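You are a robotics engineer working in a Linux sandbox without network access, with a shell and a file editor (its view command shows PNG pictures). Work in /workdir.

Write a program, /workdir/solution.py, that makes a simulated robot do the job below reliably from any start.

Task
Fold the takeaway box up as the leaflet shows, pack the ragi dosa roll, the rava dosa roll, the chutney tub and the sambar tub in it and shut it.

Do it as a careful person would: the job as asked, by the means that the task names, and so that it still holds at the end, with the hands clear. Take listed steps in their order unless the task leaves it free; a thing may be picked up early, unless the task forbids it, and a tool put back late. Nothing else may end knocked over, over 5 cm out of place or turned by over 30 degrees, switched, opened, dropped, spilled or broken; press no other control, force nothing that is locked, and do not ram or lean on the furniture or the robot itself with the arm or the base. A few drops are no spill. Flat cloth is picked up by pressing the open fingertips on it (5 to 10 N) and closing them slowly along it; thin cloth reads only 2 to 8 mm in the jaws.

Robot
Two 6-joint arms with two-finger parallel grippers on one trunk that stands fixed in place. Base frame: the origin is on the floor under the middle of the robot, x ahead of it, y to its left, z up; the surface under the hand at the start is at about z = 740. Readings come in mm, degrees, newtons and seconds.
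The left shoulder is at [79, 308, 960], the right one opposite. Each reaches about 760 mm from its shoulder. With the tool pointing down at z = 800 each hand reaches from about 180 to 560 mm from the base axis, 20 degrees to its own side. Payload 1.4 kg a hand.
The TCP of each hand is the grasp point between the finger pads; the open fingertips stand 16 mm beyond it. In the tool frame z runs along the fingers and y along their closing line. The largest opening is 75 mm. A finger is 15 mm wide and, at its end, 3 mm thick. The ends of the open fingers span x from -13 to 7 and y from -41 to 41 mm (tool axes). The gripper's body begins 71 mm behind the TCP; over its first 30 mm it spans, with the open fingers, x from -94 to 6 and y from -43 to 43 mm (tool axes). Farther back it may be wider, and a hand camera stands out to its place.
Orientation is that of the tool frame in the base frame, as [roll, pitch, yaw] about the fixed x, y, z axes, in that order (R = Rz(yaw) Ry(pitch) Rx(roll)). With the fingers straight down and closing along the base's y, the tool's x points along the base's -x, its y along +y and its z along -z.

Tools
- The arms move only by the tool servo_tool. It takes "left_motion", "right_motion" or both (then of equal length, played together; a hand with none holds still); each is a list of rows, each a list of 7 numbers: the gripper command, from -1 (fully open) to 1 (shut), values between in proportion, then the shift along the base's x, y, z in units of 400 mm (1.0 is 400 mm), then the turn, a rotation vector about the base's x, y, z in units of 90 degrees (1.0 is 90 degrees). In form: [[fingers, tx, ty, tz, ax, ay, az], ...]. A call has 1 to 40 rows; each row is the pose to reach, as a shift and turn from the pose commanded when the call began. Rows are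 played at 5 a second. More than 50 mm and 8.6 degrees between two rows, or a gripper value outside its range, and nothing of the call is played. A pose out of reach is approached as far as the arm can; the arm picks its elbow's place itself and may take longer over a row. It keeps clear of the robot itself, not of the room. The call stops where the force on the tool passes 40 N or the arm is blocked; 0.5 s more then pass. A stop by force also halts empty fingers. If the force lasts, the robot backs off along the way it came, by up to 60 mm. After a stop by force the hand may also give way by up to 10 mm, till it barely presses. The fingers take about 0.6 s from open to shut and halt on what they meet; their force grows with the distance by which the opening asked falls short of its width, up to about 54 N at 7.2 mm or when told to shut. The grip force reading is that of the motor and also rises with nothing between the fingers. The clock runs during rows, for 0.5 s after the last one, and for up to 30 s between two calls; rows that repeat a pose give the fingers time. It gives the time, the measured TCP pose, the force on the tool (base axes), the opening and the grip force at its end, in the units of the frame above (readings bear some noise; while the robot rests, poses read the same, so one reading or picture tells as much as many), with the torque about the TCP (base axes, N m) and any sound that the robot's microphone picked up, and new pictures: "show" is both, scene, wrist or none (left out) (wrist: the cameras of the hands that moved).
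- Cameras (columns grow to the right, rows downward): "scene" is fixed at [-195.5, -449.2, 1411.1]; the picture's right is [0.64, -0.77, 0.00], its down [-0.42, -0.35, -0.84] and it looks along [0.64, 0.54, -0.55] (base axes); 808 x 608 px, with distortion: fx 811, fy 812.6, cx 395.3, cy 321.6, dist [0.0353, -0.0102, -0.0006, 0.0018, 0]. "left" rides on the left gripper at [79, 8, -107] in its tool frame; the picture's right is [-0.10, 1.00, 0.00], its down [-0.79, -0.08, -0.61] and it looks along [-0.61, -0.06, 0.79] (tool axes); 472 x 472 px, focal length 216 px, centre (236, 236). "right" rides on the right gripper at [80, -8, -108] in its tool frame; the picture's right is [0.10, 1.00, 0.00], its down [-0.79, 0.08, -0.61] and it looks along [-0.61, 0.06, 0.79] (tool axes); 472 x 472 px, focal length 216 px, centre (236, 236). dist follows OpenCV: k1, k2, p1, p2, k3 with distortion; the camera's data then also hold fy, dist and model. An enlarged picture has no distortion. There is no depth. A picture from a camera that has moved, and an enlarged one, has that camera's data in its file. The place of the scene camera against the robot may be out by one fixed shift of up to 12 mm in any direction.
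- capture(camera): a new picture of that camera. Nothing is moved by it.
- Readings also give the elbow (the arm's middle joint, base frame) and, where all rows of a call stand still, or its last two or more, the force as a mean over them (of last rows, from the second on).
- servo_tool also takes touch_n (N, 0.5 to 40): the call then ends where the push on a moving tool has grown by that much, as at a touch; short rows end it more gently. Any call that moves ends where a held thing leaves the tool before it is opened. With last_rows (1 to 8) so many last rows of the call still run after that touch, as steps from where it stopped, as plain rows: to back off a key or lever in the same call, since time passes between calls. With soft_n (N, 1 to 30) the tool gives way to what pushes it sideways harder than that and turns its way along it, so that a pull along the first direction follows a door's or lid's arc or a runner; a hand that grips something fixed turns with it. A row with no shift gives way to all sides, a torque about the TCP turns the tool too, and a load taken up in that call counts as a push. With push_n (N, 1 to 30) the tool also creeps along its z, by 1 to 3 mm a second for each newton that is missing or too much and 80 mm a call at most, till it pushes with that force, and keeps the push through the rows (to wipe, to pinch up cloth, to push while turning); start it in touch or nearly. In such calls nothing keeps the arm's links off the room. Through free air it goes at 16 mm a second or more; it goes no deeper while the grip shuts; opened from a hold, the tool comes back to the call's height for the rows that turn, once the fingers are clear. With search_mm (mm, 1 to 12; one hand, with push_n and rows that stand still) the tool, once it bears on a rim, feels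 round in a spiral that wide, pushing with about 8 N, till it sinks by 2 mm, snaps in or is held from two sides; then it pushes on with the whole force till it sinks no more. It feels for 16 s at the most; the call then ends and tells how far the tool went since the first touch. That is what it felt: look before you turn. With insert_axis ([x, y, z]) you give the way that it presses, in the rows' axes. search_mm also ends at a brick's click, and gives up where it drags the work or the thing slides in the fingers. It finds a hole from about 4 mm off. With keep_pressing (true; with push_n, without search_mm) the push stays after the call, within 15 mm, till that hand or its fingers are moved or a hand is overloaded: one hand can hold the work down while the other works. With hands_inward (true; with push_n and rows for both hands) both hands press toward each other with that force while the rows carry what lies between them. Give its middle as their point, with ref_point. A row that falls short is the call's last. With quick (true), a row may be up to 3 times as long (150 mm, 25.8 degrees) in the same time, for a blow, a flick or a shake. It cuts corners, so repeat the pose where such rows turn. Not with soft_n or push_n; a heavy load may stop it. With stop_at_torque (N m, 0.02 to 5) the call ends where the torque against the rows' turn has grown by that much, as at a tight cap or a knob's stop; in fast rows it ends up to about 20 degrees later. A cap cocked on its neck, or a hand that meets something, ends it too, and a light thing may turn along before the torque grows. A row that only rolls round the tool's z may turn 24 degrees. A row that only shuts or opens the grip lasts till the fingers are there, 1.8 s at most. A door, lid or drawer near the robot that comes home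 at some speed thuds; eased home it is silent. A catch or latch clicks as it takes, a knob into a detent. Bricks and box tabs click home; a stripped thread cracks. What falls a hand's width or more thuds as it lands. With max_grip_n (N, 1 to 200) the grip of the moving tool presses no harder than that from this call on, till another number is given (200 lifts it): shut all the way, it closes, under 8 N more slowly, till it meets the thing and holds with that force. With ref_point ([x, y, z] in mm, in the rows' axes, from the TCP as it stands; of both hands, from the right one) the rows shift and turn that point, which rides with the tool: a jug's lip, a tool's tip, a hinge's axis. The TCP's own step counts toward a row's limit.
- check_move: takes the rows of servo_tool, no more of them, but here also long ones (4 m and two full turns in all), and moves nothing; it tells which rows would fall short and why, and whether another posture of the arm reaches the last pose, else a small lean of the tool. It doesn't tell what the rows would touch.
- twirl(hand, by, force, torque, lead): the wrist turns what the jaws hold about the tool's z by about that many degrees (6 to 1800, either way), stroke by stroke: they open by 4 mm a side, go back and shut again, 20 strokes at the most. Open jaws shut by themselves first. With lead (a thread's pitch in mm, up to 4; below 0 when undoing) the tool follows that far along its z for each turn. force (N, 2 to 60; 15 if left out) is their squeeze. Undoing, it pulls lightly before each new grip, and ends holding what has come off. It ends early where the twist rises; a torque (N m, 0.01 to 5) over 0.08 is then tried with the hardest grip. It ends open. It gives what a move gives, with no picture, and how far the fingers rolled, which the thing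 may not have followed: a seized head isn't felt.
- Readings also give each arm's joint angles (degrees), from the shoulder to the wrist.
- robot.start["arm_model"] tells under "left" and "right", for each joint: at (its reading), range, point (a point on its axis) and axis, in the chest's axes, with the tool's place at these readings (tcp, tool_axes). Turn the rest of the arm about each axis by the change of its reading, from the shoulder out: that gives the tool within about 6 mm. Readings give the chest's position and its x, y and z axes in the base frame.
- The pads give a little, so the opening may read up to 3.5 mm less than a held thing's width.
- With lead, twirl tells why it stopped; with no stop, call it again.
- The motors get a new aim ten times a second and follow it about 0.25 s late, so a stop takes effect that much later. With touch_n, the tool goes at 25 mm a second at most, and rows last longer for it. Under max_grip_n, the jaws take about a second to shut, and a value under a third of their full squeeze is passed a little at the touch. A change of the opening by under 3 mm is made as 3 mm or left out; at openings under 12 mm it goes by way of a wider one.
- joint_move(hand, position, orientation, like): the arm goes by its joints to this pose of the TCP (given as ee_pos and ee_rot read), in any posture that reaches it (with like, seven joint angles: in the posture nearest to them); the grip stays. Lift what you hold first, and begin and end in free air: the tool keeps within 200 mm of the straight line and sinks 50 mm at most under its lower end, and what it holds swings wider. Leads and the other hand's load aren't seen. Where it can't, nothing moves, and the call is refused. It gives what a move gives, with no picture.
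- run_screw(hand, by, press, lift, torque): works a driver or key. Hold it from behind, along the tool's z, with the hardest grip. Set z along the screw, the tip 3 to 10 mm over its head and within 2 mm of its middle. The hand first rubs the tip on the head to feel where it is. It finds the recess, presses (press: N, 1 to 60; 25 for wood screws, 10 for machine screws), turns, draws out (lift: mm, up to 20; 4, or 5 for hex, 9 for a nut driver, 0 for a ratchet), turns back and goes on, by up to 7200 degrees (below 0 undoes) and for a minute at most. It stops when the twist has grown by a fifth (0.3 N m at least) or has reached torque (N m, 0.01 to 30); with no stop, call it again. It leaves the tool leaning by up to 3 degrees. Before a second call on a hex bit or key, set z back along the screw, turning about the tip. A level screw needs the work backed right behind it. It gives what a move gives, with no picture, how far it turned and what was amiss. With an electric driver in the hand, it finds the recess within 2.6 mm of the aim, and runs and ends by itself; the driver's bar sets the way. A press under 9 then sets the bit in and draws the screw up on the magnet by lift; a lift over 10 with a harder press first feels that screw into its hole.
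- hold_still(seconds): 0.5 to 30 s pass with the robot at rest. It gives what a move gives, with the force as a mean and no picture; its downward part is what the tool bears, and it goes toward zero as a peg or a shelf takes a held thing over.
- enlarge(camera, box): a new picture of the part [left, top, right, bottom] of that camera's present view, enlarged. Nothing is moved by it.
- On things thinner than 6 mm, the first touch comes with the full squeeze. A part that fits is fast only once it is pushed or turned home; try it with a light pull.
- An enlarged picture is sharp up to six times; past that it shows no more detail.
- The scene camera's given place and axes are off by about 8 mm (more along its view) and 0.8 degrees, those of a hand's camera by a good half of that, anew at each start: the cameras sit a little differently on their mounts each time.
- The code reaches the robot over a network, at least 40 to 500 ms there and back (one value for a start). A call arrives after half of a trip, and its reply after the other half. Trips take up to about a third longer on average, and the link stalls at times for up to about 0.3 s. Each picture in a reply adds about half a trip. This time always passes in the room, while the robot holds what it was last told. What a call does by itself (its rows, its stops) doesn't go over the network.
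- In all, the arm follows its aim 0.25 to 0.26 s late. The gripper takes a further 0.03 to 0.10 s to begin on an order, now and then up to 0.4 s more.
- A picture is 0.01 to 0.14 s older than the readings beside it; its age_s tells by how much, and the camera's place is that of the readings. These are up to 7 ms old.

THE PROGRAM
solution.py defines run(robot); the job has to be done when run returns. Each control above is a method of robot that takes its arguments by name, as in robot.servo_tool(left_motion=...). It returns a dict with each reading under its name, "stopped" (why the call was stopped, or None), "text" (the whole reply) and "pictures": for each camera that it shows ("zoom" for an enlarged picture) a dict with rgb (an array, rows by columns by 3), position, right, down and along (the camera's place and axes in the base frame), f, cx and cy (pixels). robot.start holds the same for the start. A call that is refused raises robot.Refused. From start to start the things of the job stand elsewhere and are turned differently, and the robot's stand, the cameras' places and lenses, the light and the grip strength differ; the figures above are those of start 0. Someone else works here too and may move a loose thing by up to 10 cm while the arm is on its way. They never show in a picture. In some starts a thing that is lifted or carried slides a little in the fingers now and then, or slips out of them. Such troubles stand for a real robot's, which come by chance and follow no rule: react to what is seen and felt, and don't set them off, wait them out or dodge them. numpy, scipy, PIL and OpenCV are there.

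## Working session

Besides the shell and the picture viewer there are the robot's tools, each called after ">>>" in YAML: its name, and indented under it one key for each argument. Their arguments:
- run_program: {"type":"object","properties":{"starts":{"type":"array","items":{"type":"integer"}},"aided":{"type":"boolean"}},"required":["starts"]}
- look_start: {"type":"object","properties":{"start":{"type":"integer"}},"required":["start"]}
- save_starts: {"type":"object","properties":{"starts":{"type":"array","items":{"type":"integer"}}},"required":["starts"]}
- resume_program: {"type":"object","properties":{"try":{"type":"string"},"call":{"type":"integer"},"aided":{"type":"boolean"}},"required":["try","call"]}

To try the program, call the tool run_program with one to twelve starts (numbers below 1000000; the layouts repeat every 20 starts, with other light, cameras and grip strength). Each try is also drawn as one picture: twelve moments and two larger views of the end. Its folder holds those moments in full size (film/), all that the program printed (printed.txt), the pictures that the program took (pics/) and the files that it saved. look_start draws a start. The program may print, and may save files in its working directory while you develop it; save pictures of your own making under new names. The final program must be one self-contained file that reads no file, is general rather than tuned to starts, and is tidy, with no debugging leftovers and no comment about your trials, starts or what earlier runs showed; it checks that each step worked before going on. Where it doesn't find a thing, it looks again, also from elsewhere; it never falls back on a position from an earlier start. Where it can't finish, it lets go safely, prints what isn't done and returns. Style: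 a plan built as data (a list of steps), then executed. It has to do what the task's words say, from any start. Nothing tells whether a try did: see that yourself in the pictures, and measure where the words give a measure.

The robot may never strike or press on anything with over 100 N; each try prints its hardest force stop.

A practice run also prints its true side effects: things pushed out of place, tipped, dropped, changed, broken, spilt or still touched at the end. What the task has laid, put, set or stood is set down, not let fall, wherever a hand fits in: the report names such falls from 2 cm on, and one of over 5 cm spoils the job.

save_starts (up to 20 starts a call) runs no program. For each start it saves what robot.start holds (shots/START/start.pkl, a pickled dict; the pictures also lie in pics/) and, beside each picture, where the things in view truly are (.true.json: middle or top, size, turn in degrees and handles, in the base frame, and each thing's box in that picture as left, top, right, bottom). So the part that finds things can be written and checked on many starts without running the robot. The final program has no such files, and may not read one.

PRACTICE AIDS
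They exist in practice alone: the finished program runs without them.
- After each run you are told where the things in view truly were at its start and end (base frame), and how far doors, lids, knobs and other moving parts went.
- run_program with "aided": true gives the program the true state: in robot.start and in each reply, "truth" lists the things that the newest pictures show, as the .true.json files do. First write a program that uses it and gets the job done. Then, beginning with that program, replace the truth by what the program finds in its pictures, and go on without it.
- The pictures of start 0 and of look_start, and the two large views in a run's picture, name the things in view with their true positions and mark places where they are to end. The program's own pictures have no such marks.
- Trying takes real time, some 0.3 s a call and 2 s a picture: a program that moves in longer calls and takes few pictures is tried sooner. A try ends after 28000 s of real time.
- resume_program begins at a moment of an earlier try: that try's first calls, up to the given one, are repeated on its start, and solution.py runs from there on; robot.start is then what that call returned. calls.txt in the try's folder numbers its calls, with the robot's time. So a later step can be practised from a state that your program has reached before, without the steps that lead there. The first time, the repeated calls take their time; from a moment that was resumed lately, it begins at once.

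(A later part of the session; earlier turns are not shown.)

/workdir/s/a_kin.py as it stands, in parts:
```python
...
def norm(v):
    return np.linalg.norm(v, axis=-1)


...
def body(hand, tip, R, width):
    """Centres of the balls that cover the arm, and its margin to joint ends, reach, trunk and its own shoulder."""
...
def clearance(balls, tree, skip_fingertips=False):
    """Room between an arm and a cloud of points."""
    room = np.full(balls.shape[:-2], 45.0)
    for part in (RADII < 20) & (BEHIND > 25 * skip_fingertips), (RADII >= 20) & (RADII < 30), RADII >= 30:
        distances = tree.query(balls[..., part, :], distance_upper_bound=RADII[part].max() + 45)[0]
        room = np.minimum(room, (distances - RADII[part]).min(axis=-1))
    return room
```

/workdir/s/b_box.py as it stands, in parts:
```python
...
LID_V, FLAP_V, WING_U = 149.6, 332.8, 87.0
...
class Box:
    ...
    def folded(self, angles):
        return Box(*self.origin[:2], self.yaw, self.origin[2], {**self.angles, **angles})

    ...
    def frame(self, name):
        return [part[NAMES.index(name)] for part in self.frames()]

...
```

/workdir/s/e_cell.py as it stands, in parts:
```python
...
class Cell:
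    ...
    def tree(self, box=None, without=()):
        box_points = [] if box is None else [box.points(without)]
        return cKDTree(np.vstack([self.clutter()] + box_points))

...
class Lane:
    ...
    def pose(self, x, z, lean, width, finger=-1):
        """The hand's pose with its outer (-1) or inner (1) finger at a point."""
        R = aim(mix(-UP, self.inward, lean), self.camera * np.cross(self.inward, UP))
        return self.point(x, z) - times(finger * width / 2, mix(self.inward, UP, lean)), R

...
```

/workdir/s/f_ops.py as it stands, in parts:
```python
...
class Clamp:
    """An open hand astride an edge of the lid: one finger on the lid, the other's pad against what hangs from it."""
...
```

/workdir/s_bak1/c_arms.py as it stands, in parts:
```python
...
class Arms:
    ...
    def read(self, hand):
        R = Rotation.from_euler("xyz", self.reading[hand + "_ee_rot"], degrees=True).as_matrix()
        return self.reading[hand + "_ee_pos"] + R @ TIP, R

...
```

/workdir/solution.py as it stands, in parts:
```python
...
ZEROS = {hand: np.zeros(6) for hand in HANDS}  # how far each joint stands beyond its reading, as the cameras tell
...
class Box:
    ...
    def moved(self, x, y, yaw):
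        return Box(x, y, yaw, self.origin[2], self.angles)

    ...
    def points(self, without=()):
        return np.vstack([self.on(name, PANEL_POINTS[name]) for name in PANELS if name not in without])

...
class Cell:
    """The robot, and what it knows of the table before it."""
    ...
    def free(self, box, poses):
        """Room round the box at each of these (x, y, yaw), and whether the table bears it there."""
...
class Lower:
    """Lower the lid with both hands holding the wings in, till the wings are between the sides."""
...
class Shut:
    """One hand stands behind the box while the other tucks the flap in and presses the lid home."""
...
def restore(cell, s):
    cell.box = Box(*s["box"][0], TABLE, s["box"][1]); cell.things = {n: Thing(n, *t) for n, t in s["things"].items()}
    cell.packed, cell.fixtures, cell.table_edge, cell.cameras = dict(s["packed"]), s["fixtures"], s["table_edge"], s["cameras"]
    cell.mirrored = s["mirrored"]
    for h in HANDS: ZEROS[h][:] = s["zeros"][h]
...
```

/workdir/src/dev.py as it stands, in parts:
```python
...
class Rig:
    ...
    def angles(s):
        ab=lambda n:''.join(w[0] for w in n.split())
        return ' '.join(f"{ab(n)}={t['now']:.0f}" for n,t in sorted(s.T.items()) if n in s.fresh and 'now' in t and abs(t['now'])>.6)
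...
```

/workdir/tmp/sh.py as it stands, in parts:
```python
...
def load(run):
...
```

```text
truly, at the end (base frame, mm): takeaway box middle [363.0, -4.0, 741.0], turned -103.0 degrees; steel dosa platter middle [373.0, -348.0, 744.0], turned 173.0 degrees; takeaway box right side middle [342.0, -93.0, 768.0], turned to 90.4 degrees (shut 90.0, open 0.0); takeaway box right lid wing middle [345.0, -90.0, 773.0], turned to 88.2 degrees (shut 90.0, open 0.0); takeaway box left side middle [383.0, 86.0, 768.0], turned to 89.2 degrees (shut 90.0, open 0.0); takeaway box left lid wing middle [384.0, 81.0, 773.0], turned to 87.9 degrees (shut 90.0, open 0.0); takeaway box wall top middle [271.0, 17.0, 795.0], turned to 89.1 degrees (shut 90.0, open 0.0); takeaway box front wall middle [268.0, 18.0, 768.0], turned to 89.5 degrees (shut 90.0, open 0.0); takeaway box lid flap middle [279.0, 16.0, 772.0], turned to 89.5 degrees (shut 90.0, open 0.0); takeaway box inner wall middle [275.0, 16.0, 769.0], turned to 90.1 degrees (shut 90.0, open 0.0); takeaway box lid middle [368.0, -5.0, 794.0], turned to 90.6 degrees (shut 90.0, open 0.0); takeaway box back wall middle [457.0, -25.0, 768.0], turned to 89.7 degrees (shut 90.0, open 0.0)
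truly, parts that move: takeaway box front wall turns from 90 (shut) to 0 (open) degrees: -0 at the start, -0 to 90.5 on the way, 89.5 at the end; takeaway box wall top turns from 90 (shut) to 0 (open) degrees: -0 at the start, -0 to 97.8 on the way, 89.1 at the end; takeaway box inner wall turns from 90 (shut) to 0 (open) degrees: -0 at the start, -0 to 109.5 on the way, 90.1 at the end; takeaway box right front ear turns from 90 (shut) to 0 (open) degrees: -0 at the start, -74.6 to 162.1 on the way, 89.6 at the end; takeaway box left front ear turns from 90 (shut) to 0 (open) degrees: -0 at the start, -78.9 to 158.3 on the way, 89.6 at the end; takeaway box right side turns from 90 (shut) to 0 (open) degrees: 0 at the start, 0 to 161.6 on the way, 90.4 at the end; takeaway box left side turns from 90 (shut) to 0 (open) degrees: 0 at the start, 0 to 161.8 on the way, 89.2 at the end; takeaway box back wall turns from 90 (shut) to 0 (open) degrees: -0 at the start, -0.5 to 90.5 on the way, 89.7 at the end
121s ls 88 (89) | right side: the finger slipped off the wall's edge
197s rs 1 (1) | 265s rs 89 (89) | 323s rfe 86 (89) | 376s lbe 69 (70) | 429s lbe 83 (82) | 496s lfe 6 (5) | 552s lfe 87 (89) | 617s rbe 39 (40) | 669s rbe 91 (90) | front wall: the finger jams against the front
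734s fw 8 (6) | front wall: stopped in row 2 (right hand): the force on the tool passed its limit at 40 N (the readings are from after the stop); the commanded pose is now the measured one
806s fw 33 (49) | 900s fw 87 (90) | 957s bw 44 (43) | 1031s rlw 74 (80) | 1106s llw 71 (71) | 1174s lf 68 (68) | 1215s rdr -2 | 1256s rdr -4 | 1297s ct -3 | sambar tub: the sambar tub is not where it was
1320s st -1000 | 1361s st -1 | 1403s l 98 (66) | 1457s l 89 (91) | The box is folded, packed and shut.

start 53: the program ran to its end; ended at 1187 s after 620 calls; force stops 0; side effects: none; picture: runs/082_start53/film.png
truly, at the start (base frame, mm): takeaway box middle [446.0, 59.0, 741.0], turned 149.0 degrees; ragi dosa roll middle [571.0, -518.0, 756.0], turned -151.0 degrees; takeaway box inside top [445.0, 57.0, 743.0], turned 149.0 degrees; rava dosa roll middle [518.0, -545.0, 756.0], turned -154.0 degrees; chutney tub middle [397.0, 349.0, 754.0], turned 160.0 degrees; sambar tub middle [618.0, 323.0, 754.0], turned -48.0 degrees; takeaway box lid flap middle [265.0, -246.0, 741.0], turned to 0.0 degrees (shut 90.0, open 0.0); takeaway box right front ear middle [407.0, 224.0, 741.0], turned to -0.0 degrees (shut 90.0, open 0.0); steel dosa platter middle [545.0, -531.0, 744.0], turned -153.0 degrees; takeaway box left lid wing middle [414.0, -207.0, 741.0], turned to 0.0 degrees (shut 90.0, open 0.0); takeaway box inner wall middle [539.0, 216.0, 741.0], turned to -0.0 degrees (shut 90.0, open 0.0); takeaway box lid middle [323.0, -149.0, 741.0], turned to 0.0 degrees (shut 90.0, open 0.0); takeaway box wall top middle [524.0, 190.0, 741.0], turned to -0.0 degrees (shut 90.0, open 0.0); takeaway box front wall middle [509.0, 165.0, 741.0], turned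 to -0.0 degrees (shut 90.0, open 0.0); takeaway box right side middle [345.0, 119.0, 741.0], turned to 0.0 degrees (shut 90.0, open 0.0)
truly, at the end (base frame, mm): takeaway box middle [356.0, 50.0, 741.0], turned -102.0 degrees; takeaway box inside top [358.0, 49.0, 743.0], turned -102.0 degrees; takeaway box left side middle [375.0, 140.0, 768.0], turned to 89.4 degrees (shut 90.0, open 0.0); takeaway box left lid wing middle [375.0, 135.0, 772.0], turned to 88.0 degrees (shut 90.0, open 0.0); steel dosa platter middle [545.0, -531.0, 744.0], turned -153.0 degrees; takeaway box wall top middle [265.0, 69.0, 795.0], turned to 88.3 degrees (shut 90.0, open 0.0); takeaway box front wall middle [261.0, 69.0, 768.0], turned to 89.5 degrees (shut 90.0, open 0.0); takeaway box inner wall middle [268.0, 68.0, 769.0], turned to 90.9 degrees (shut 90.0, open 0.0); takeaway box lid flap middle [272.0, 67.0, 769.0], turned to 89.5 degrees (shut 90.0, open 0.0); takeaway box lid middle [361.0, 49.0, 793.0], turned to 90.8 degrees (shut 90.0, open 0.0); takeaway box right side middle [338.0, -40.0, 768.0], turned to 89.6 degrees (shut 90.0, open 0.0); takeaway box right lid wing middle [340.0, -37.0, 772.0], turned to 88.0 degrees (shut 90.0, open 0.0); takeaway box back wall middle [451.0, 30.0, 768.0], turned to 90.4 degrees (shut 90.0, open 0.0)
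truly, parts that move: takeaway box lid flap turns from 90 (shut) to 0 (open) degrees: 0 at the start, -38.5 to 122.4 on the way, 89.5 at the end; takeaway box right front ear turns from 90 (shut) to 0 (open) degrees: -0 at the start, -78.9 to 163.4 on the way, 89.6 at the end; takeaway box left lid wing turns from 90 (shut) to 0 (open) degrees: 0 at the start, -0.2 to 143.7 on the way, 88 at the end; takeaway box inner wall turns from 90 (shut) to 0 (open) degrees: -0 at the start, -0 to 107 on the way, 90.9 at the end; takeaway box lid turns from 90 (shut) to 0 (open) degrees: 0 at the start, -1.6 to 90.8 on the way, 90.8 at the end; takeaway box wall top turns from 90 (shut) to 0 (open) degrees: -0 at the start, -0 to 97.4 on the way, 88.3 at the end; takeaway box front wall turns from 90 (shut) to 0 (open) degrees: -0 at the start, -0 to 90.5 on the way, 89.5 at the end; takeaway box right side turns from 90 (shut) to 0 (open) degrees: 0 at the start, 0 to 161.9 on the way, 89.6 at the end
113s rs 89 (89) | 200s ls 88 (89) | 272s lfe 84 (87) | 321s rbe 32 (32) | 378s lbe 89 (88) | 428s rbe 90 (89) | 476s rfe 16 (17) | 527s rfe 91 (90) | 641s fw 87 (90) | 712s bw 44 (44) | 790s llw 79 (79) | 877s rlw 69 (68) | 930s lf 69 (68) | 971s rdr -11 | 1014s rdr -9 | 1054s ct -0 | 1092s st -3 | 1133s l 96 (66) | 1187s l 89 (91) | The box is folded, packed and shut.
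```

```bash
cd /workdir; cp -r s s_bak6; cat tmp/sh.py; grep -v "spot\|lane" runs/082_start45/detail.txt | cut -c1-220 | head -40
```

```text
"""load the shots of a run: views(run, a, b)"""
import sys,pickle,os,time
os.chdir('/workdir')
src=open('/workdir/solution.py').read(); G={}; exec(src,G); globals().update({k:v for k,v in G.items() if not k.startswith('__')})
def load(run):
    import glob
    f=glob.glob(f'runs/{run}*/shots.pkl' if '_' not in run else f'runs/{run}/shots.pkl')[0]; S=pickle.load(open(f,'rb'))
    files=sorted(glob.glob(f[:-9]+'pics/*_left.png')+glob.glob(f[:-9]+'pics/*_right.png'),key=lambda p:int(os.path.basename(p).split('_')[0]))[-len(S):]
    class Lazy(dict):
        def __missing__(d,k): return cv2.imread(d['file'])[...,::-1]
    for s,p in zip(S,files):
        if 'rgb' not in s['args'][0]: s['args']=(Lazy(s['args'][0],file=p),*s['args'][1:])
    return S
def view(S,s):
    last=next(x for x in S if x['lens'] and len(x['lens'])==2 and x['n']>=s['n']) if any(x['lens'] and x['n']>=s['n'] for x in S) else S[-1]
    z=s['zeros'] if np.any(s['zeros']['left']) else next(x for x in S if np.any(x['zeros']['left']))['zeros']
    for h in HANDS: ZEROS[h][:]=z[h]
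    return View(*s['args'],*last['lens'][s['args'][1]])
def views(S,a,b):
    return [view(S,s) for s in S if a<=s['n']<=b]
def draw(s,v,box=None,scale=1.5):
    im=np.ascontiguousarray(s['args'][0]['rgb'][...,::-1]); im=cv2.resize(im,None,fx=scale,fy=scale)
    if box is not None:
        _,_,px,_,ol=v.edges(*box.frames())
        for p,o in zip(px,ol): cv2.circle(im,(p*scale).astype(int).tolist(),1,(0,255,0) if o else (255,128,0),-1)
    cv2.putText(im,str(s['n'])+s['args'][1][0],(4,16),0,0.55,(255,255,255),2)
    return im
def sheet(ims,cols,name='tmp/m.png'):
    while len(ims)%cols: ims.append(ims[0]*0)
    cv2.imwrite(name,np.vstack([np.hstack(ims[i:i+cols]) for i in range(0,len(ims),cols)]))
def tbox(s):
    k=s['known']; b=k['takeaway box']
    return Box(*b['centre'][:2],b['yaw'],740,{n:k[n]['now'] for n in NAMES if n in k and 'now' in k[n]})
if __name__=='__main__':
    S=load(sys.argv[1]); a,b=int(sys.argv[2]),int(sys.argv[3]); ims=[]
    sel=[s for s in S if a<=s['n']<=b]
    for i,s in enumerate(sel):
        v=view(S,s); fit=next((x['fit'] for x in S if x['n']>=s['n'] and 'fit' in x),None)
        box=fit and Box(*fit[0],740,fit[1])
        if box: refine(box,[v],(5,4,3),{},drift=0.1)
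        ims.append(draw(s,v,box,float(sys.argv[4]) if len(sys.argv)>4 else 1))
    sheet(ims,min(len(ims),4 if len(ims)>4 else 2 if len(ims)==4 else 3))
[29 t=47] arrange right side [400.   22.2 160.1] 32 None
[31 t=52] confirm [401.  26. 160.] [-5.5 -2.2 -0.9] [0.92] [ 0.1 -0.2  0.  -0.1 -0.3 -2.6]
[36 t=61] confirm [400.  23. 160.] [-6.7 -5.2 -1. ] [0.89] [ 0.1 -0.2  0.   0.1  0.3  1.1]
[76 t=119] survey [400.  22. 160.] [-5.8 -5.3 -1. ] [0.87, 0.9] rs=91 rfe=-39 rbe=-40
[76 t=119] 119s rs 91 (90)
[76 t=119] arrange left side [400.2  21.7 160. ] 15 [350.  40. 170.]
[78 t=126] confirm [400.  23. 160.] [-6.4 -3.5 -0.9] [0.78] [ 0.1  0.2 -0.   0.1 -0.2 -1. ] rs=91 rfe=-39 rbe=-40
[86 t=141] confirm [354.  42. 170.] [-8.  -0.8 -1.3] [0.9] [ 0.   0.6  0.  -0.4 -0.2 -1.6] rs=91 rfe=-39 rbe=-40
[91 t=151] confirm [352.  40. 170.] [-9.7 -2.6 -1.1] [0.9] [ 0.2  0.4 -0.   0.2  0.2  1.1] rs=91 rfe=-39 rbe=-40
[117 t=196] survey [358.  38. 170.] [-5.7 -5.  -1.4] [0.85, 0.85] rs=90 rfe=-39 rbe=-40 ls=61 lfe=-6 lbe=-5
[117 t=196] 196s ls 61 (8)
[117 t=196] arrange left side [358.3  38.  169.6] 15 [350.  40. 170.]
[119 t=203] confirm [358.  39. 170.] [-6.4 -3.8 -1.4] [0.71] [-0.1  0.3 -0.   0.1 -0.1 -0.4] rs=90 rfe=-39 rbe=-41 ls=61(8) lfe=-6(0) lbe=-5(0)
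[127 t=218] confirm [356.  45. 170.] [-8.2  2.2 -1.4] [0.8] [-0.6  0.1  0.  -0.5 -0.5  5.1] rs=90 rfe=-39 rbe=-41 ls=61(8) lfe=-6(0) lbe=-5(0)
[132 t=227] confirm [356.  39. 171.] [-7.6 -3.7 -0.4] [0.57] [ 0.2  0.2 -0.1 -0.1  0.5  1.1] rs=90 rfe=-39 rbe=-41 ls=61(8) lfe=-6(0) lbe=-5(0)
[142 t=249] survey [359.  38. 170.] [-5.4 -5.5 -1.3] [0.84, 0.83] rs=90 rfe=-39 rbe=-41 ls=62 lfe=-3 lbe=-10
[142 t=249] 249s ls 62 (8)
[142 t=249] arrange left side [358.6  37.5 169.7] 15 [350.  40. 170.]
[144 t=257] confirm [358.  40. 170.] [-6.4 -3.2 -1.1] [0.7] [-0.1  0.2 -0.   0.1 -0.2 -0.2] rs=89 rfe=-39 rbe=-41 ls=62(8) lfe=-3(0) lbe=-10(0)
[152 t=272] confirm [351.  45. 170.] [-7.7  1.  -1.4] [0.82] [-0.7  0.1  0.  -0.1 -0.5  4.5] rs=89 rfe=-39 rbe=-41 ls=62(8) lfe=-3(0) lbe=-10(0)
[157 t=281] confirm [353.  40. 171.] [-6.4 -3.7 -0.1] [0.56] [ 0.2  0.3 -0.1 -0.1  0.4  1. ] rs=89 rfe=-39 rbe=-41 ls=62(8) lfe=-3(0) lbe=-10(0)
[167 t=304] survey [354.  38. 170.] [-6.1 -6.  -1. ] [0.85, 0.84] lf=-3(0) rs=90 rfe=-39 rbe=-41 ls=63 llw=-3(0) lfe=-6 lbe=-10
[167 t=304] 304s ls 63 (8)
[167 t=304] arrange left side [353.9  38.  170. ] 15 None
[169 t=309] confirm [352.  44. 169.] [-8.1 -0.2 -1.5] [0.79] [-0.7  0.2  0.   0.2 -0.5  4.2] lf=-3 rs=90 rfe=-39 rbe=-41 ls=63(8) llw=-3 lfe=-6(0) lbe=-10(0)
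[174 t=318] confirm [353.  41. 171.] [-7.1 -2.9 -0.1] [0.57] [ 0.2  0.3 -0.1 -0.1  0.2  1.3] lf=-3 rs=90 rfe=-39 rbe=-41 ls=63(8) llw=-3 lfe=-6(0) lbe=-10(0)
[184 t=340] survey [354.  38. 170.] [-6.1 -5.1 -0.9] [0.84, 0.85] lf=-3(0) rs=90 rfe=-39 rbe=-41 ls=62 llw=-4(0) lfe=-6 lbe=-11
[184 t=340] 340s ls 62 (8)
[184 t=340] arrange left side [353.9  37.9 170.1] 15 None
[186 t=345] confirm [352.  44. 170.] [-7.6  1.3 -1.3] [0.8] [-0.6  0.3  0.   0.1 -0.6  4. ] lf=-3 rs=90 rfe=-39 rbe=-41 ls=63(8) llw=-4 lfe=-6(0) lbe=-11(0)
[191 t=355] confirm [353.  40. 171.] [-6.5 -2.9  0.1] [0.55] [ 0.2  0.2 -0.1 -0.1  0.4  1. ] lf=-3 rs=90 rfe=-39 rbe=-41 ls=63(8) llw=-4 lfe=-6(0) lbe=-11(0)
[201 t=377] survey [354.  38. 170.] [-6.4 -5.3 -1. ] [0.85, 0.86] lf=-4(0) rs=91 rfe=-39 rbe=-40 ls=62 llw=-4(0) lfe=-5 lbe=-9
[201 t=377] 377s ls 62 (8)
[201 t=377] arrange left side [353.6  37.7 170. ] 16 None
[203 t=382] confirm [352.  44. 170.] [-7.9  0.8 -1.3] [0.81] [-0.7  0.2  0.   0.1 -0.5  4.3] lf=-4 rs=90 rfe=-39 rbe=-40 ls=62(8) llw=-4 lfe=-5(0) lbe=-9(0)
[208 t=391] confirm [353.  40. 171.] [-7.2 -3.3 -0.2] [0.57] [ 0.3  0.2 -0.1 -0.1  0.4  1. ] lf=-4 rs=91 rfe=-39 rbe=-40 ls=62(8) llw=-4 lfe=-5(0) lbe=-9(0)
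[218 t=414] survey [355.  37. 170.] [-6.4 -5.  -1. ] [0.85, 0.85] lf=-4(0) rs=91 rfe=-39 rbe=-41 ls=64 llw=-4(0) lfe=-3 lbe=-10
[218 t=414] 414s ls 64 (8)
```

```bash
cd /workdir && python3 tmp/sh.py 082_start45 105 117 1.5
```

```text
(no output)
```

View /workdir/tmp/m.png

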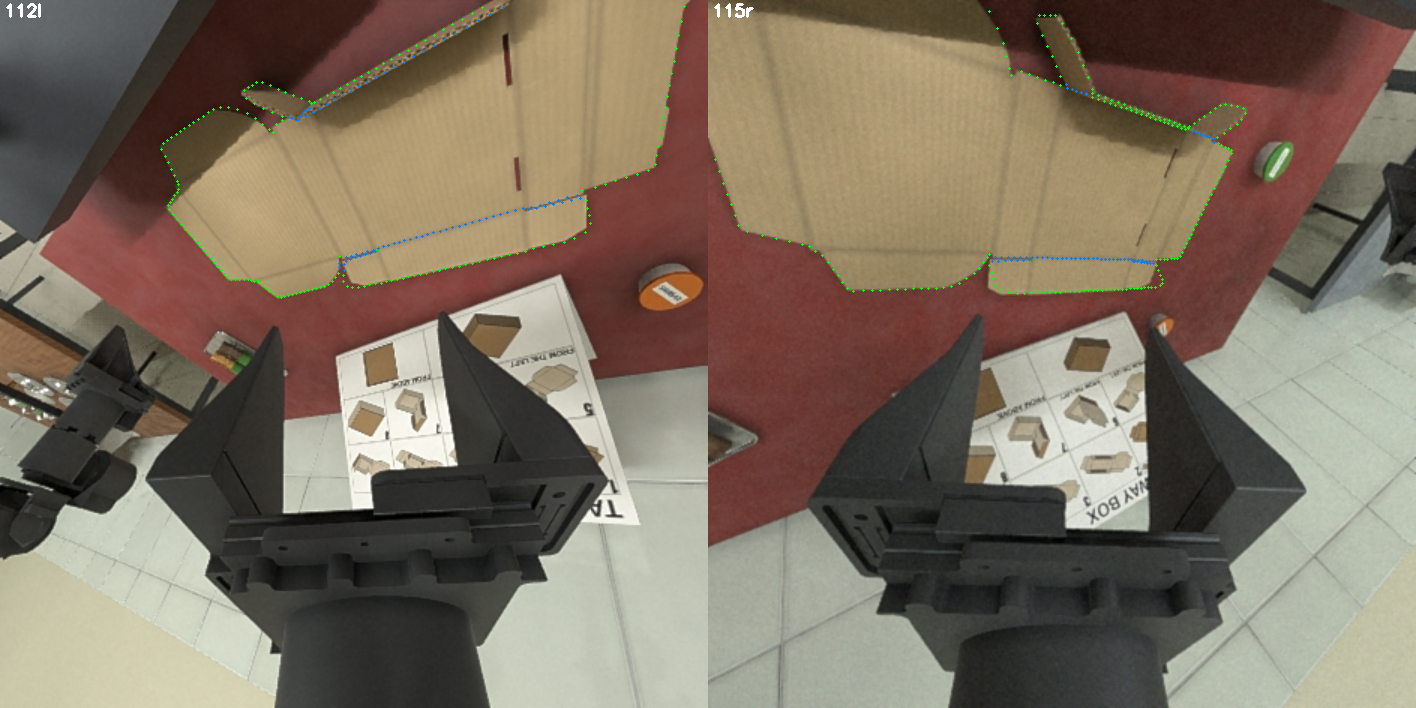

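```bash
cd /workdir && grep -v "spot\|lane" runs/082_start48/detail.txt | tail -42 | grep "survey\|arrange\|confirm" | sed 's/ fw=.* bw/ bw/; s/ rs=[0-9()]*//; s/ [rl][fb]e=[0-9()]*//g; s/ ls=[0-9()]*//' | cut -c1-200; echo; grep -v "spot\|lane" runs/082_start50/detail.txt | awk -F'[][ ]' '$2>430' | grep "survey\|arrange" | sed 's/ fw=.* bw/ bw/; s/ rs=[0-9()]*//; s/ [rl][fb]e=[0-9()]*//g; s/ ls=[0-9()]*//' | cut -c1-200
```

```text
[749 t=1664] survey [342.  -7. -96.] [0.7 5.  0.7] [0.89, 0.87] bw=89 l=91 lf=63 rlw=84(88) llw=84(88)
[749 t=1664] arrange lid [341.7  -7.  -96.3] 9 None
[751 t=1670] confirm [342.  -9. -95.] [1.1 3.2 1.6] [0.84] [ 0.2 -0.3 -0.  -0.   0.2 -0.9] bw=89 l=90 lf=63(89) rlw=84(88) llw=84(88)
[756 t=1679] confirm [345. -11. -96.] [4.3 0.7 1.1] [0.73] [ 0.2  0.4  0.  -0.3  0.2  0.3] bw=87(90) l=91 lf=64(89) rlw=84 llw=84(88)
[775 t=1725] survey [342.  -2. -99.] [0.5 5.9 1. ] [0.93, 0.88] bw=90 l=89 lf=66 rlw=83(88) llw=76(88)
[775 t=1725] arrange lid [341.5  -2.1 -99. ] 10 None
[777 t=1729] confirm [344.  -1. -99.] [2.7 7.2 0.7] [0.83] [-0.   0.1  0.  -0.2 -0.1 -0.2] bw=90 l=89 lf=66(88) rlw=83(88) llw=76(88)
[782 t=1738] confirm [345.  -7. -99.] [4.5 1.3 1. ] [0.71] [ 0.2  0.3  0.  -0.2  0.5 -0.5] bw=88 l=89 lf=68(88) rlw=83 llw=76(88)
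[794 t=1768] survey [343.  -2. -99.] [1.7 6.3 1.1] [0.92, 0.87] bw=91 l=89 lf=65 rlw=109(88) llw=104(88)
[794 t=1768] arrange lid [342.7  -1.7 -98.9] 10 None
[796 t=1773] confirm [344.  -0. -99.] [3.1 7.8 0.8] [0.81] [-0.  -0.1  0.  -0.1 -0.1  0. ] bw=91 l=89(92) lf=65(88) rlw=109(88) llw=104(88)
[801 t=1782] confirm [345.  -6. -99.] [4.7 1.6 1.3] [0.63] [ 0.2  0.4  0.  -0.1  0.6 -1.3] bw=90 l=88(92) lf=68(88) rlw=109 llw=104(88)
[813 t=1812] survey [342.  -3. -99.] [1.9 5.5 1. ] [0.88, 0.9] bw=92 l=88 lf=64 rlw=84(88) llw=87
[813 t=1812] arrange lid [341.9  -2.5 -99. ] 10 None
[815 t=1817] confirm [344.  -0. -99.] [3.9 7.9 0.8] [0.78] [ 0.   0.   0.  -0.2 -0.2  0.3] bw=92 l=88(92) lf=64(88) rlw=84(88) llw=87
[820 t=1825] confirm [344.  -6. -99.] [3.8 2.1 1.2] [0.6] [ 0.1  0.4  0.   0.   0.5 -2.2] bw=91 l=88(92) lf=68(88) rlw=84 llw=87
[832 t=1853] survey [342.  -2. -99.] [2.2 5.7 1.1] [0.8, 0.88] bw=92 l=88 lf=60 rlw=84(88) llw=84(88)

[441 t=846] survey [395. 110. 179.] [ 4.8 -0.2 -0.5] [0.89, 0.87] bw=46 l=35 lf=-5
[441 t=846] arrange right lid wing [394.8 109.8 178.5] 15 [405.  40. 260.]
[473 t=954] survey [401.  46. 259.] [ 3.3  0.1 -0.3] [0.81, 0.87] bw=44 l=35 lf=-6 rlw=61(77)
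[473 t=954] arrange right lid wing [401.3  46.1 258.7] 24 None
[492 t=996] survey [401.  45. 259.] [ 2.9  1.  -0.2] [0.8, 0.86] bw=43 l=35 lf=-8 rlw=65(74)
[492 t=996] arrange left lid wing [400.9  45.  258.8] 20 [405. -60. 290.]
[523 t=1090] survey [406. -63. 289.] [ 3.8 -0.5  0.2] [0.82, 0.84] bw=44 l=36 lf=-7 rlw=64 llw=68
[523 t=1090] arrange lid flap [405.8 -62.5 289.2] 19 None
[546 t=1148] survey [405. -67. 290.] [ 2.9 -1.   0.2] [0.77, 0.85] bw=43 l=39 lf=69 rlw=63 llw=69
[546 t=1148] arrange ragi dosa roll [404.9 -67.  290.2] 29 [385.   0. 270.]
[574 t=1212] survey [388.  -5. 270.] [ 3.6 -0.9  0. ] [0.84, 0.85] bw=43 l=38 lf=70 rlw=62 llw=69
[574 t=1212] arrange rava dosa roll [387.6  -4.9 270. ] 33 None
[594 t=1254] survey [387.  -4. 270.] [ 2.9 -0.3  0.2] [0.84, 0.86] bw=44 l=37 lf=69 rlw=61 llw=68
[594 t=1254] arrange chutney tub [386.9  -4.3 270.2] 29 None
[614 t=1298] survey [387.  -5. 270.] [ 3.4 -0.5  0. ] [0.87, 0.81] bw=44 l=37 lf=70 rlw=60 llw=69
[614 t=1298] arrange sambar tub [387.4  -4.5 270. ] 12 None
[634 t=1373] survey [385.  -3. 270.] [ 1.   1.2 -0. ] [0.81, 0.83] bw=44 l=37 lf=70 rlw=63 llw=70
[664 t=1423] arrange sambar tub [385.   -2.8 270. ] 9 None
[685 t=1497] survey [386.  -4. 270.] [ 2.1 -0.   0.1] [0.84, 0.82] bw=43 l=37 lf=70 rlw=62 llw=69
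[685 t=1497] arrange None [386.1  -4.  270.1] 0.0 None
[691 t=1541] survey [384.  -3. 270.] [-0.2  0.9  0. ] [0.76, 0.84] bw=43 l=38 lf=70 rlw=64 llw=70
[691 t=1541] arrange None [383.8  -3.1 270. ] 0.0 None
[697 t=1586] survey [385.  -4. 270.] [ 0.9 -0.2  0.1] [0.77, 0.83] bw=42 l=38 lf=70 rlw=63 llw=70
[697 t=1586] arrange None [384.9  -4.2 270.1] 0.0 None
[703 t=1629] survey [385.  -4. 270.] [1.2 0.2 0. ] [0.87, 0.83] bw=43 l=38 lf=70 rlw=62 llw=69
[703 t=1629] arrange None [385.2  -3.8 270. ] 0.0 None
[709 t=1674] survey [385.  -4. 270.] [1.3 0.2 0. ] [0.84, 0.83] bw=43 l=37 lf=70 rlw=62 llw=69
```

```bash
cd /workdir && cat > tmp/st.py <<'E'
"""cell from a saved state: cell_at(run, call)"""
import sys,pickle,os,time,glob
os.chdir('/workdir')
src=open('/workdir/solution.py').read(); G={}; exec(src,G); globals().update({k:v for k,v in G.items() if not k.startswith('__')})
class NoRobot:
    def __init__(s):
        s.start=pickle.load(open(glob.glob('shots/*/start.pkl')[0],'rb'))
def states(run): return pickle.load(open(f'runs/{run}/states.pkl','rb'))
def cell_at(run,call):
    cell=Cell(NoRobot()); restore(cell,[s for n,_,s in states(run) if n==call][0]); return cell
def plot(cell,name='tmp/m.png'):
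    im=np.full((700,1400,3),255,np.uint8)
    for pts,col in ((cell.fixtures,(0,0,255)),(cell.box.points(),(0,128,0)),*((t.points,(255,0,0)) for t in cell.things.values())):
        for x,y,z in pts: cv2.circle(im,(int(700-y),int(800-x)),1,col,-1)
    cv2.imwrite(name,im)
E
python3 - <<'E'
import sys; sys.path.insert(0,'/workdir/tmp')
from st import *
c=cell_at('082_start50',685)
print(np.degrees(ZEROS['left']),np.degrees(ZEROS['right']))
f=c.fixtures[c.fixtures[:,2]<741]; print(f[:,:2].round().tolist(), c.table_edge)
b=c.box
for p in [b.place,(365,0,270),(345,0,268),(385,-40,268),(345,-40,260)]:
    w=Lower(c,b.moved(*p),'lid'); print(p,w.margin,[k.margin for k in getattr(w,'clamps',[])], Shut(c,w.states(b.moved(*p))[1][-1],'lid').margin, c.free(b,[p]))
E
```

```text
[ 0.6  0.   0.2 -0.5 -0.4 -2.1] [-0.2 -0.1 -0.1 -0.6  0.5 -0.5]
[[924.0, -124.0], [864.0, -112.0], [800.0, -100.0], [732.0, -88.0], [728.0, -76.0], [728.0, -64.0], [728.0, -52.0], [732.0, -40.0], [732.0, -28.0], [736.0, -16.0], [736.0, -4.0], [736.0, 8.0], [740.0, 20.0], [740.0, 32.0], [740.0, 44.0], [744.0, 56.0], [744.0, 68.0], [748.0, 80.0], [748.0, 92.0], [752.0, 104.0], [752.0, 116.0], [752.0, 128.0], [756.0, 140.0], [756.0, 152.0], [760.0, 164.0], [760.0, 176.0], [760.0, 188.0], [764.0, 200.0], [764.0, 212.0], [764.0, 224.0], [768.0, 236.0], [768.0, 248.0], [768.0, 260.0], [772.0, 272.0], [772.0, 284.0], [776.0, 296.0], [776.0, 308.0], [776.0, 320.0], [780.0, 332.0], [808.0, 344.0], [852.0, 356.0], [892.0, 368.0], [928.0, 380.0]] 292.0
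[386.1  -4.  270.1] -17.94321186697194 [np.float64(-17.94321186697194), np.float64(27.12730531449637)] 15.083378876267219 [27.5]
(365, 0, 270) -15.253395859812006 [np.float64(-15.253395859812006), np.float64(36.741134083166784)] 20.653842648136635 [6.5]
(345, 0, 268) 0.25039764597912395 [np.float64(0.25039764597912395), np.float64(36.41928971161787)] 15.480004003710675 [-16.6]
(385, -40, 268) -16.45606655878658 [np.float64(-16.45606655878658), np.float64(26.93590875847741)] 19.97072682513695 [23.4]
(345, -40, 260) 19.152353096577244 [np.float64(19.152353096577244), np.float64(31.36975367981208)] 15.819891687560753 [-27.9]
```

```bash
cd /workdir && python3 - <<'E'
import sys; sys.path.insert(0,'/workdir/tmp')
from st import *
c=cell_at('082_start50',685)
b=c.box
print({k:round(v) for k,v in b.angles.items()})
def t(b,tag):
    w=Lower(c,b,'lid'); print(tag,round(w.margin),[(k.hand,round(k.margin)) for k in getattr(w,'clamps',[])])
t(b,'as is')
t(b.folded({'right lid wing':78}),'rlw78')
t(b.folded({'left lid wing':78}),'llw78')
t(b.folded({'back wall':46}),'bw46')
t(b.folded({'lid':41}),'l41')
t(b.folded({'lid':44,'back wall':47}),'l44 47')
c.fixtures=c.fixtures[:1]
t(b,'nofix')
for run in ('082_start40','082_start46','082_start55','082_start57','082_start41','082_start44','082_start49','082_start53','082_start48'):
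    n=[n for n,tag,_ in states(run) if tag.startswith('lower')][0]
    c=cell_at(run,n); b=c.box; print(run,b.place.round(),[round(b.angles[k]) for k in ('back wall','lid','left lid wing','right lid wing')],c.table_edge); t(b,'  ')
E
grep -h "arrange lid \[" runs/082_*/detail.txt | cut -c1-100 | head -30
```

```text
{'base': 0, 'front wall': 92, 'wall top': 87, 'inner wall': 89, 'back wall': 43, 'lid': 37, 'lid flap': 70, 'right side': 93, 'right lid wing': 62, 'right front ear': 91, 'right back ear': 88, 'left side': 91, 'left lid wing': 69, 'left front ear': 89, 'left back ear': 87}
as is -18 [('right', -18), ('left', 27)]
rlw78 -18 [('right', -18), ('left', 27)]
llw78 -18 [('right', -18), ('left', 27)]
bw46 -17 [('right', -17), ('left', 27)]
l41 -17 [('right', -17), ('left', 26)]
l44 47 -13 [('right', -13), ('left', 26)]
nofix -18 [('right', -18), ('left', 27)]
082_start40 [360.  14. 281.] [38, 32, 70, 75] 148.0
   8 [('left', 8), ('right', 26)]
082_start46 [363.  -2. 259.] [39, 32, 70, 76] 192.0
   11 [('right', 11), ('left', 20)]
082_start55 [364.   1. 260.] [40, 32, 74, 83] 148.0
   3 [('right', 3), ('left', 24)]
082_start57 [359.   2. -80.] [40, 31, 72, 76] 128.0
   6 [('left', 6), ('right', 31)]
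082_start41 [360.  -1. 269.] [35, 39, 78, 71] 232.0
   -13 [('right', -13), ('left', 34)]
082_start44 [339.   1. 281.] [40, 35, 66, 77] 188.0
   14 [('left', 14), ('right', 33)]
082_start49 [359.   3. 258.] [41, 29, 72, 80] 188.0
   13 [('right', 13), ('left', 24)]
082_start53 [367.  38. 259.] [44, 34, 81, 69] 244.0
   17 [('right', 17), ('left', 17)]
082_start48 [363.  -0. -89.] [37, 40, 60, 81] 148.0
   -16 [('left', -16), ('right', 34)]
[638 t=1312] arrange lid [360.   14.  281.1] 15 [345. -20. 288.]
[669 t=1398] arrange lid [343.9 -20.7 288. ] 25 None
[672 t=1467] arrange lid [359.7  -1.4 268.9] 14 [365.   0. 258.]
[703 t=1535] arrange lid [358.5  -2.  257.9] 25 None
[634 t=1249] arrange lid [338.8   1.2 280.7] 18 None
[657 t=1292] arrange lid [331.6  -0.5 282.1] 20 None
[710 t=1376] arrange lid [362.8  -1.6 258.6] 15 None
[733 t=1417] arrange lid [355.6  -7.6 258.7] 25 None
[692 t=1524] arrange lid [362.7  -0.4 -89.1] 16 [345.   0. -98.]
[723 t=1609] arrange lid [342.2  -8.9 -96.1] 24 None
[749 t=1664] arrange lid [341.7  -7.  -96.3] 9 None
[775 t=1725] arrange lid [341.5  -2.1 -99. ] 10 None
[794 t=1768] arrange lid [342.7  -1.7 -98.9] 10 None
[813 t=1812] arrange lid [341.9  -2.5 -99. ] 10 None
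[725 t=1361] arrange lid [359.3   2.5 257.8] 17 None
[748 t=1403] arrange lid [356.5  -3.2 257.4] 25 None
[571 t=1092] arrange lid [367.3  38.  259.3] 21 None
[594 t=1133] arrange lid [364.9  44.2 258.5] 25 None
[596 t=1246] arrange lid [364.    1.2 260. ] 14 [345.   0. 258.]
[627 t=1331] arrange lid [338.6  -8.8 258.8] 20 None
[637 t=1186] arrange lid [359.4   1.7 -80.2] 17 [ 345.    0. -108.]
[668 t=1269] arrange lid [ 335.1   -5.  -106.6] 20 None
```

```bash
cd /workdir && python3 - <<'E'
import sys; sys.path.insert(0,'/workdir/tmp')
from st import *
out={}
for f in sorted(glob.glob('runs/07[24]_start*/states.pkl')+glob.glob('runs/082_start*/states.pkl')):
    S=pickle.load(open(f,'rb'))
    if S: out.setdefault(int(f.split('start')[1].split('/')[0])%20,[]).append(S[0][2]['table_edge'])
print(sorted(out.items()))
c=cell_at('082_start50',685)
for x in (385,405):
  b=c.box.moved(x,0,270).folded({'back wall':39,'lid':32})
  w=Lower(c,b,'lid'); rising,sinking=w.states(b)
  way=[(rising[-1], 34, 24), (rising[-1], 24, 0),(sinking[0], -7, 0), (sinking[2], -7, 0), (sinking[-1], -7, 0), (sinking[-1], 30, 30)]
  way = [(state, c.tree(state), gap, above) for state, gap, above in way]
  k=Clamp('right',(WING_U,LID_V+124),(1,0),way,(23,40),(0,0.35))
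  print(x,'second',k.margin,k.width,k.share,k.pose(rising[-1],24)[1].T.round(2), 'shut',Shut(c,sinking[-1],'lid').margin)
  tip,R=k.pose(rising[-1],24); sh,ax=rising[-1].frame('lid')
  side=np.sign(R[:,1]@ax[:,0]); inner=(tip-side*R[:,1]*k.width/2-sh)@ax; print('inner',inner)
  sh0,ax0=b.frame('lid'); tree=c.tree(b)
  rv=np.array(list(itertools.product(range(-60,61,10),repeat=3))); Q=Rotation.from_rotvec(rv,degrees=True).as_matrix(); Rs=Q@R
  for width in (k.width,75):
    p=sh0+ax0@(inner-[0,0,10]); tips=p+side*Rs[:,:,1]*width/2
    balls,m=body('right',tips,Rs,width); cl=clearance(balls,tree)
    m2=body('right',tips-ax0[:,2]*20+ax0[:,0]*10,Rs,width)[1]
    mm=np.minimum(np.minimum(m,m2)+4,3*cl+18)
    for lim in (20,30,45,60):
      i=np.argmax(mm-1000*(norm(rv)>lim)); print('  ',width,lim,rv[i],round(mm[i]),round(m[i]),round(cl[i]),Rs[i,:,2].round(2))
E
```

```text
[(0, [np.float64(144.0), np.float64(148.0)]), (1, [np.float64(232.0), np.float64(232.0)]), (2, [np.float64(156.0)]), (3, [np.float64(140.0)]), (4, [np.float64(192.0), np.float64(188.0)]), (5, [np.float64(140.0), np.float64(136.0)]), (6, [np.float64(192.0), np.float64(192.0)]), (7, [np.float64(140.0)]), (8, [np.float64(148.0), np.float64(148.0)]), (9, [np.float64(188.0), np.float64(188.0)]), (10, [np.float64(288.0), np.float64(292.0)]), (11, [np.float64(144.0)]), (12, [np.float64(232.0), np.float64(232.0)]), (13, [np.float64(244.0), np.float64(244.0)]), (14, [np.float64(144.0)]), (15, [np.float64(148.0), np.float64(148.0)]), (16, [np.float64(152.0)]), (17, [np.float64(128.0), np.float64(128.0)]), (18, [np.float64(188.0)]), (19, [np.float64(140.0)])]
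385 second 28.373505700224154 52 0.35 [[-0.9  0.2  0.3]
 [ 0.3  0.8  0.6]
 [-0.1  0.6 -0.8]] shut 15.130453016089206
inner [ 73.  292.2  -7.2]
   52 20 [ 10 -10 -10] 7 21 1 [ 0.2  0.7 -0.7]
   52 30 [ 20   0 -20] 31 46 5 [ 0.2  0.8 -0.5]
   52 45 [ 40 -10 -10] 35 32 8 [ 0.2  1.  -0.2]
   52 60 [ 40 -20 -10] 35 39 6 [ 0.2  0.9 -0.2]
   75 20 [ 10 -10 -10] 12 26 1 [ 0.2  0.7 -0.7]
   75 30 [ 20   0 -20] 34 53 5 [ 0.2  0.8 -0.5]
   75 45 [ 20   0 -20] 34 53 5 [ 0.2  0.8 -0.5]
   75 60 [ 40 -20 -10] 35 39 6 [ 0.2  0.9 -0.2]
405 second 28.77124033034994 52 0.35 [[-0.8  0.5  0.2]
 [ 0.6  0.8  0.4]
 [-0.   0.4 -0.9]] shut 15.13255050588998
inner [ 75.1 279.4  -6.6]
   52 20 [ 10 -10 -10] 1 25 -6 [ 0.2  0.6 -0.8]
   52 30 [ 20 -10 -10] 21 37 1 [ 0.2  0.7 -0.7]
   52 45 [ 40 -20   0] 33 50 5 [ 0.2  0.9 -0.4]
   52 60 [ 50 -20   0] 38 37 7 [ 0.2  1.  -0.2]
   75 20 [ 10 -10 -10] 1 34 -6 [ 0.2  0.6 -0.8]
   75 30 [ 20 -10 -10] 21 45 1 [ 0.2  0.7 -0.7]
   75 45 [ 40 -20   0] 33 53 5 [ 0.2  0.9 -0.4]
   75 60 [ 50 -20   0] 38 37 7 [ 0.2  1.  -0.2]
```

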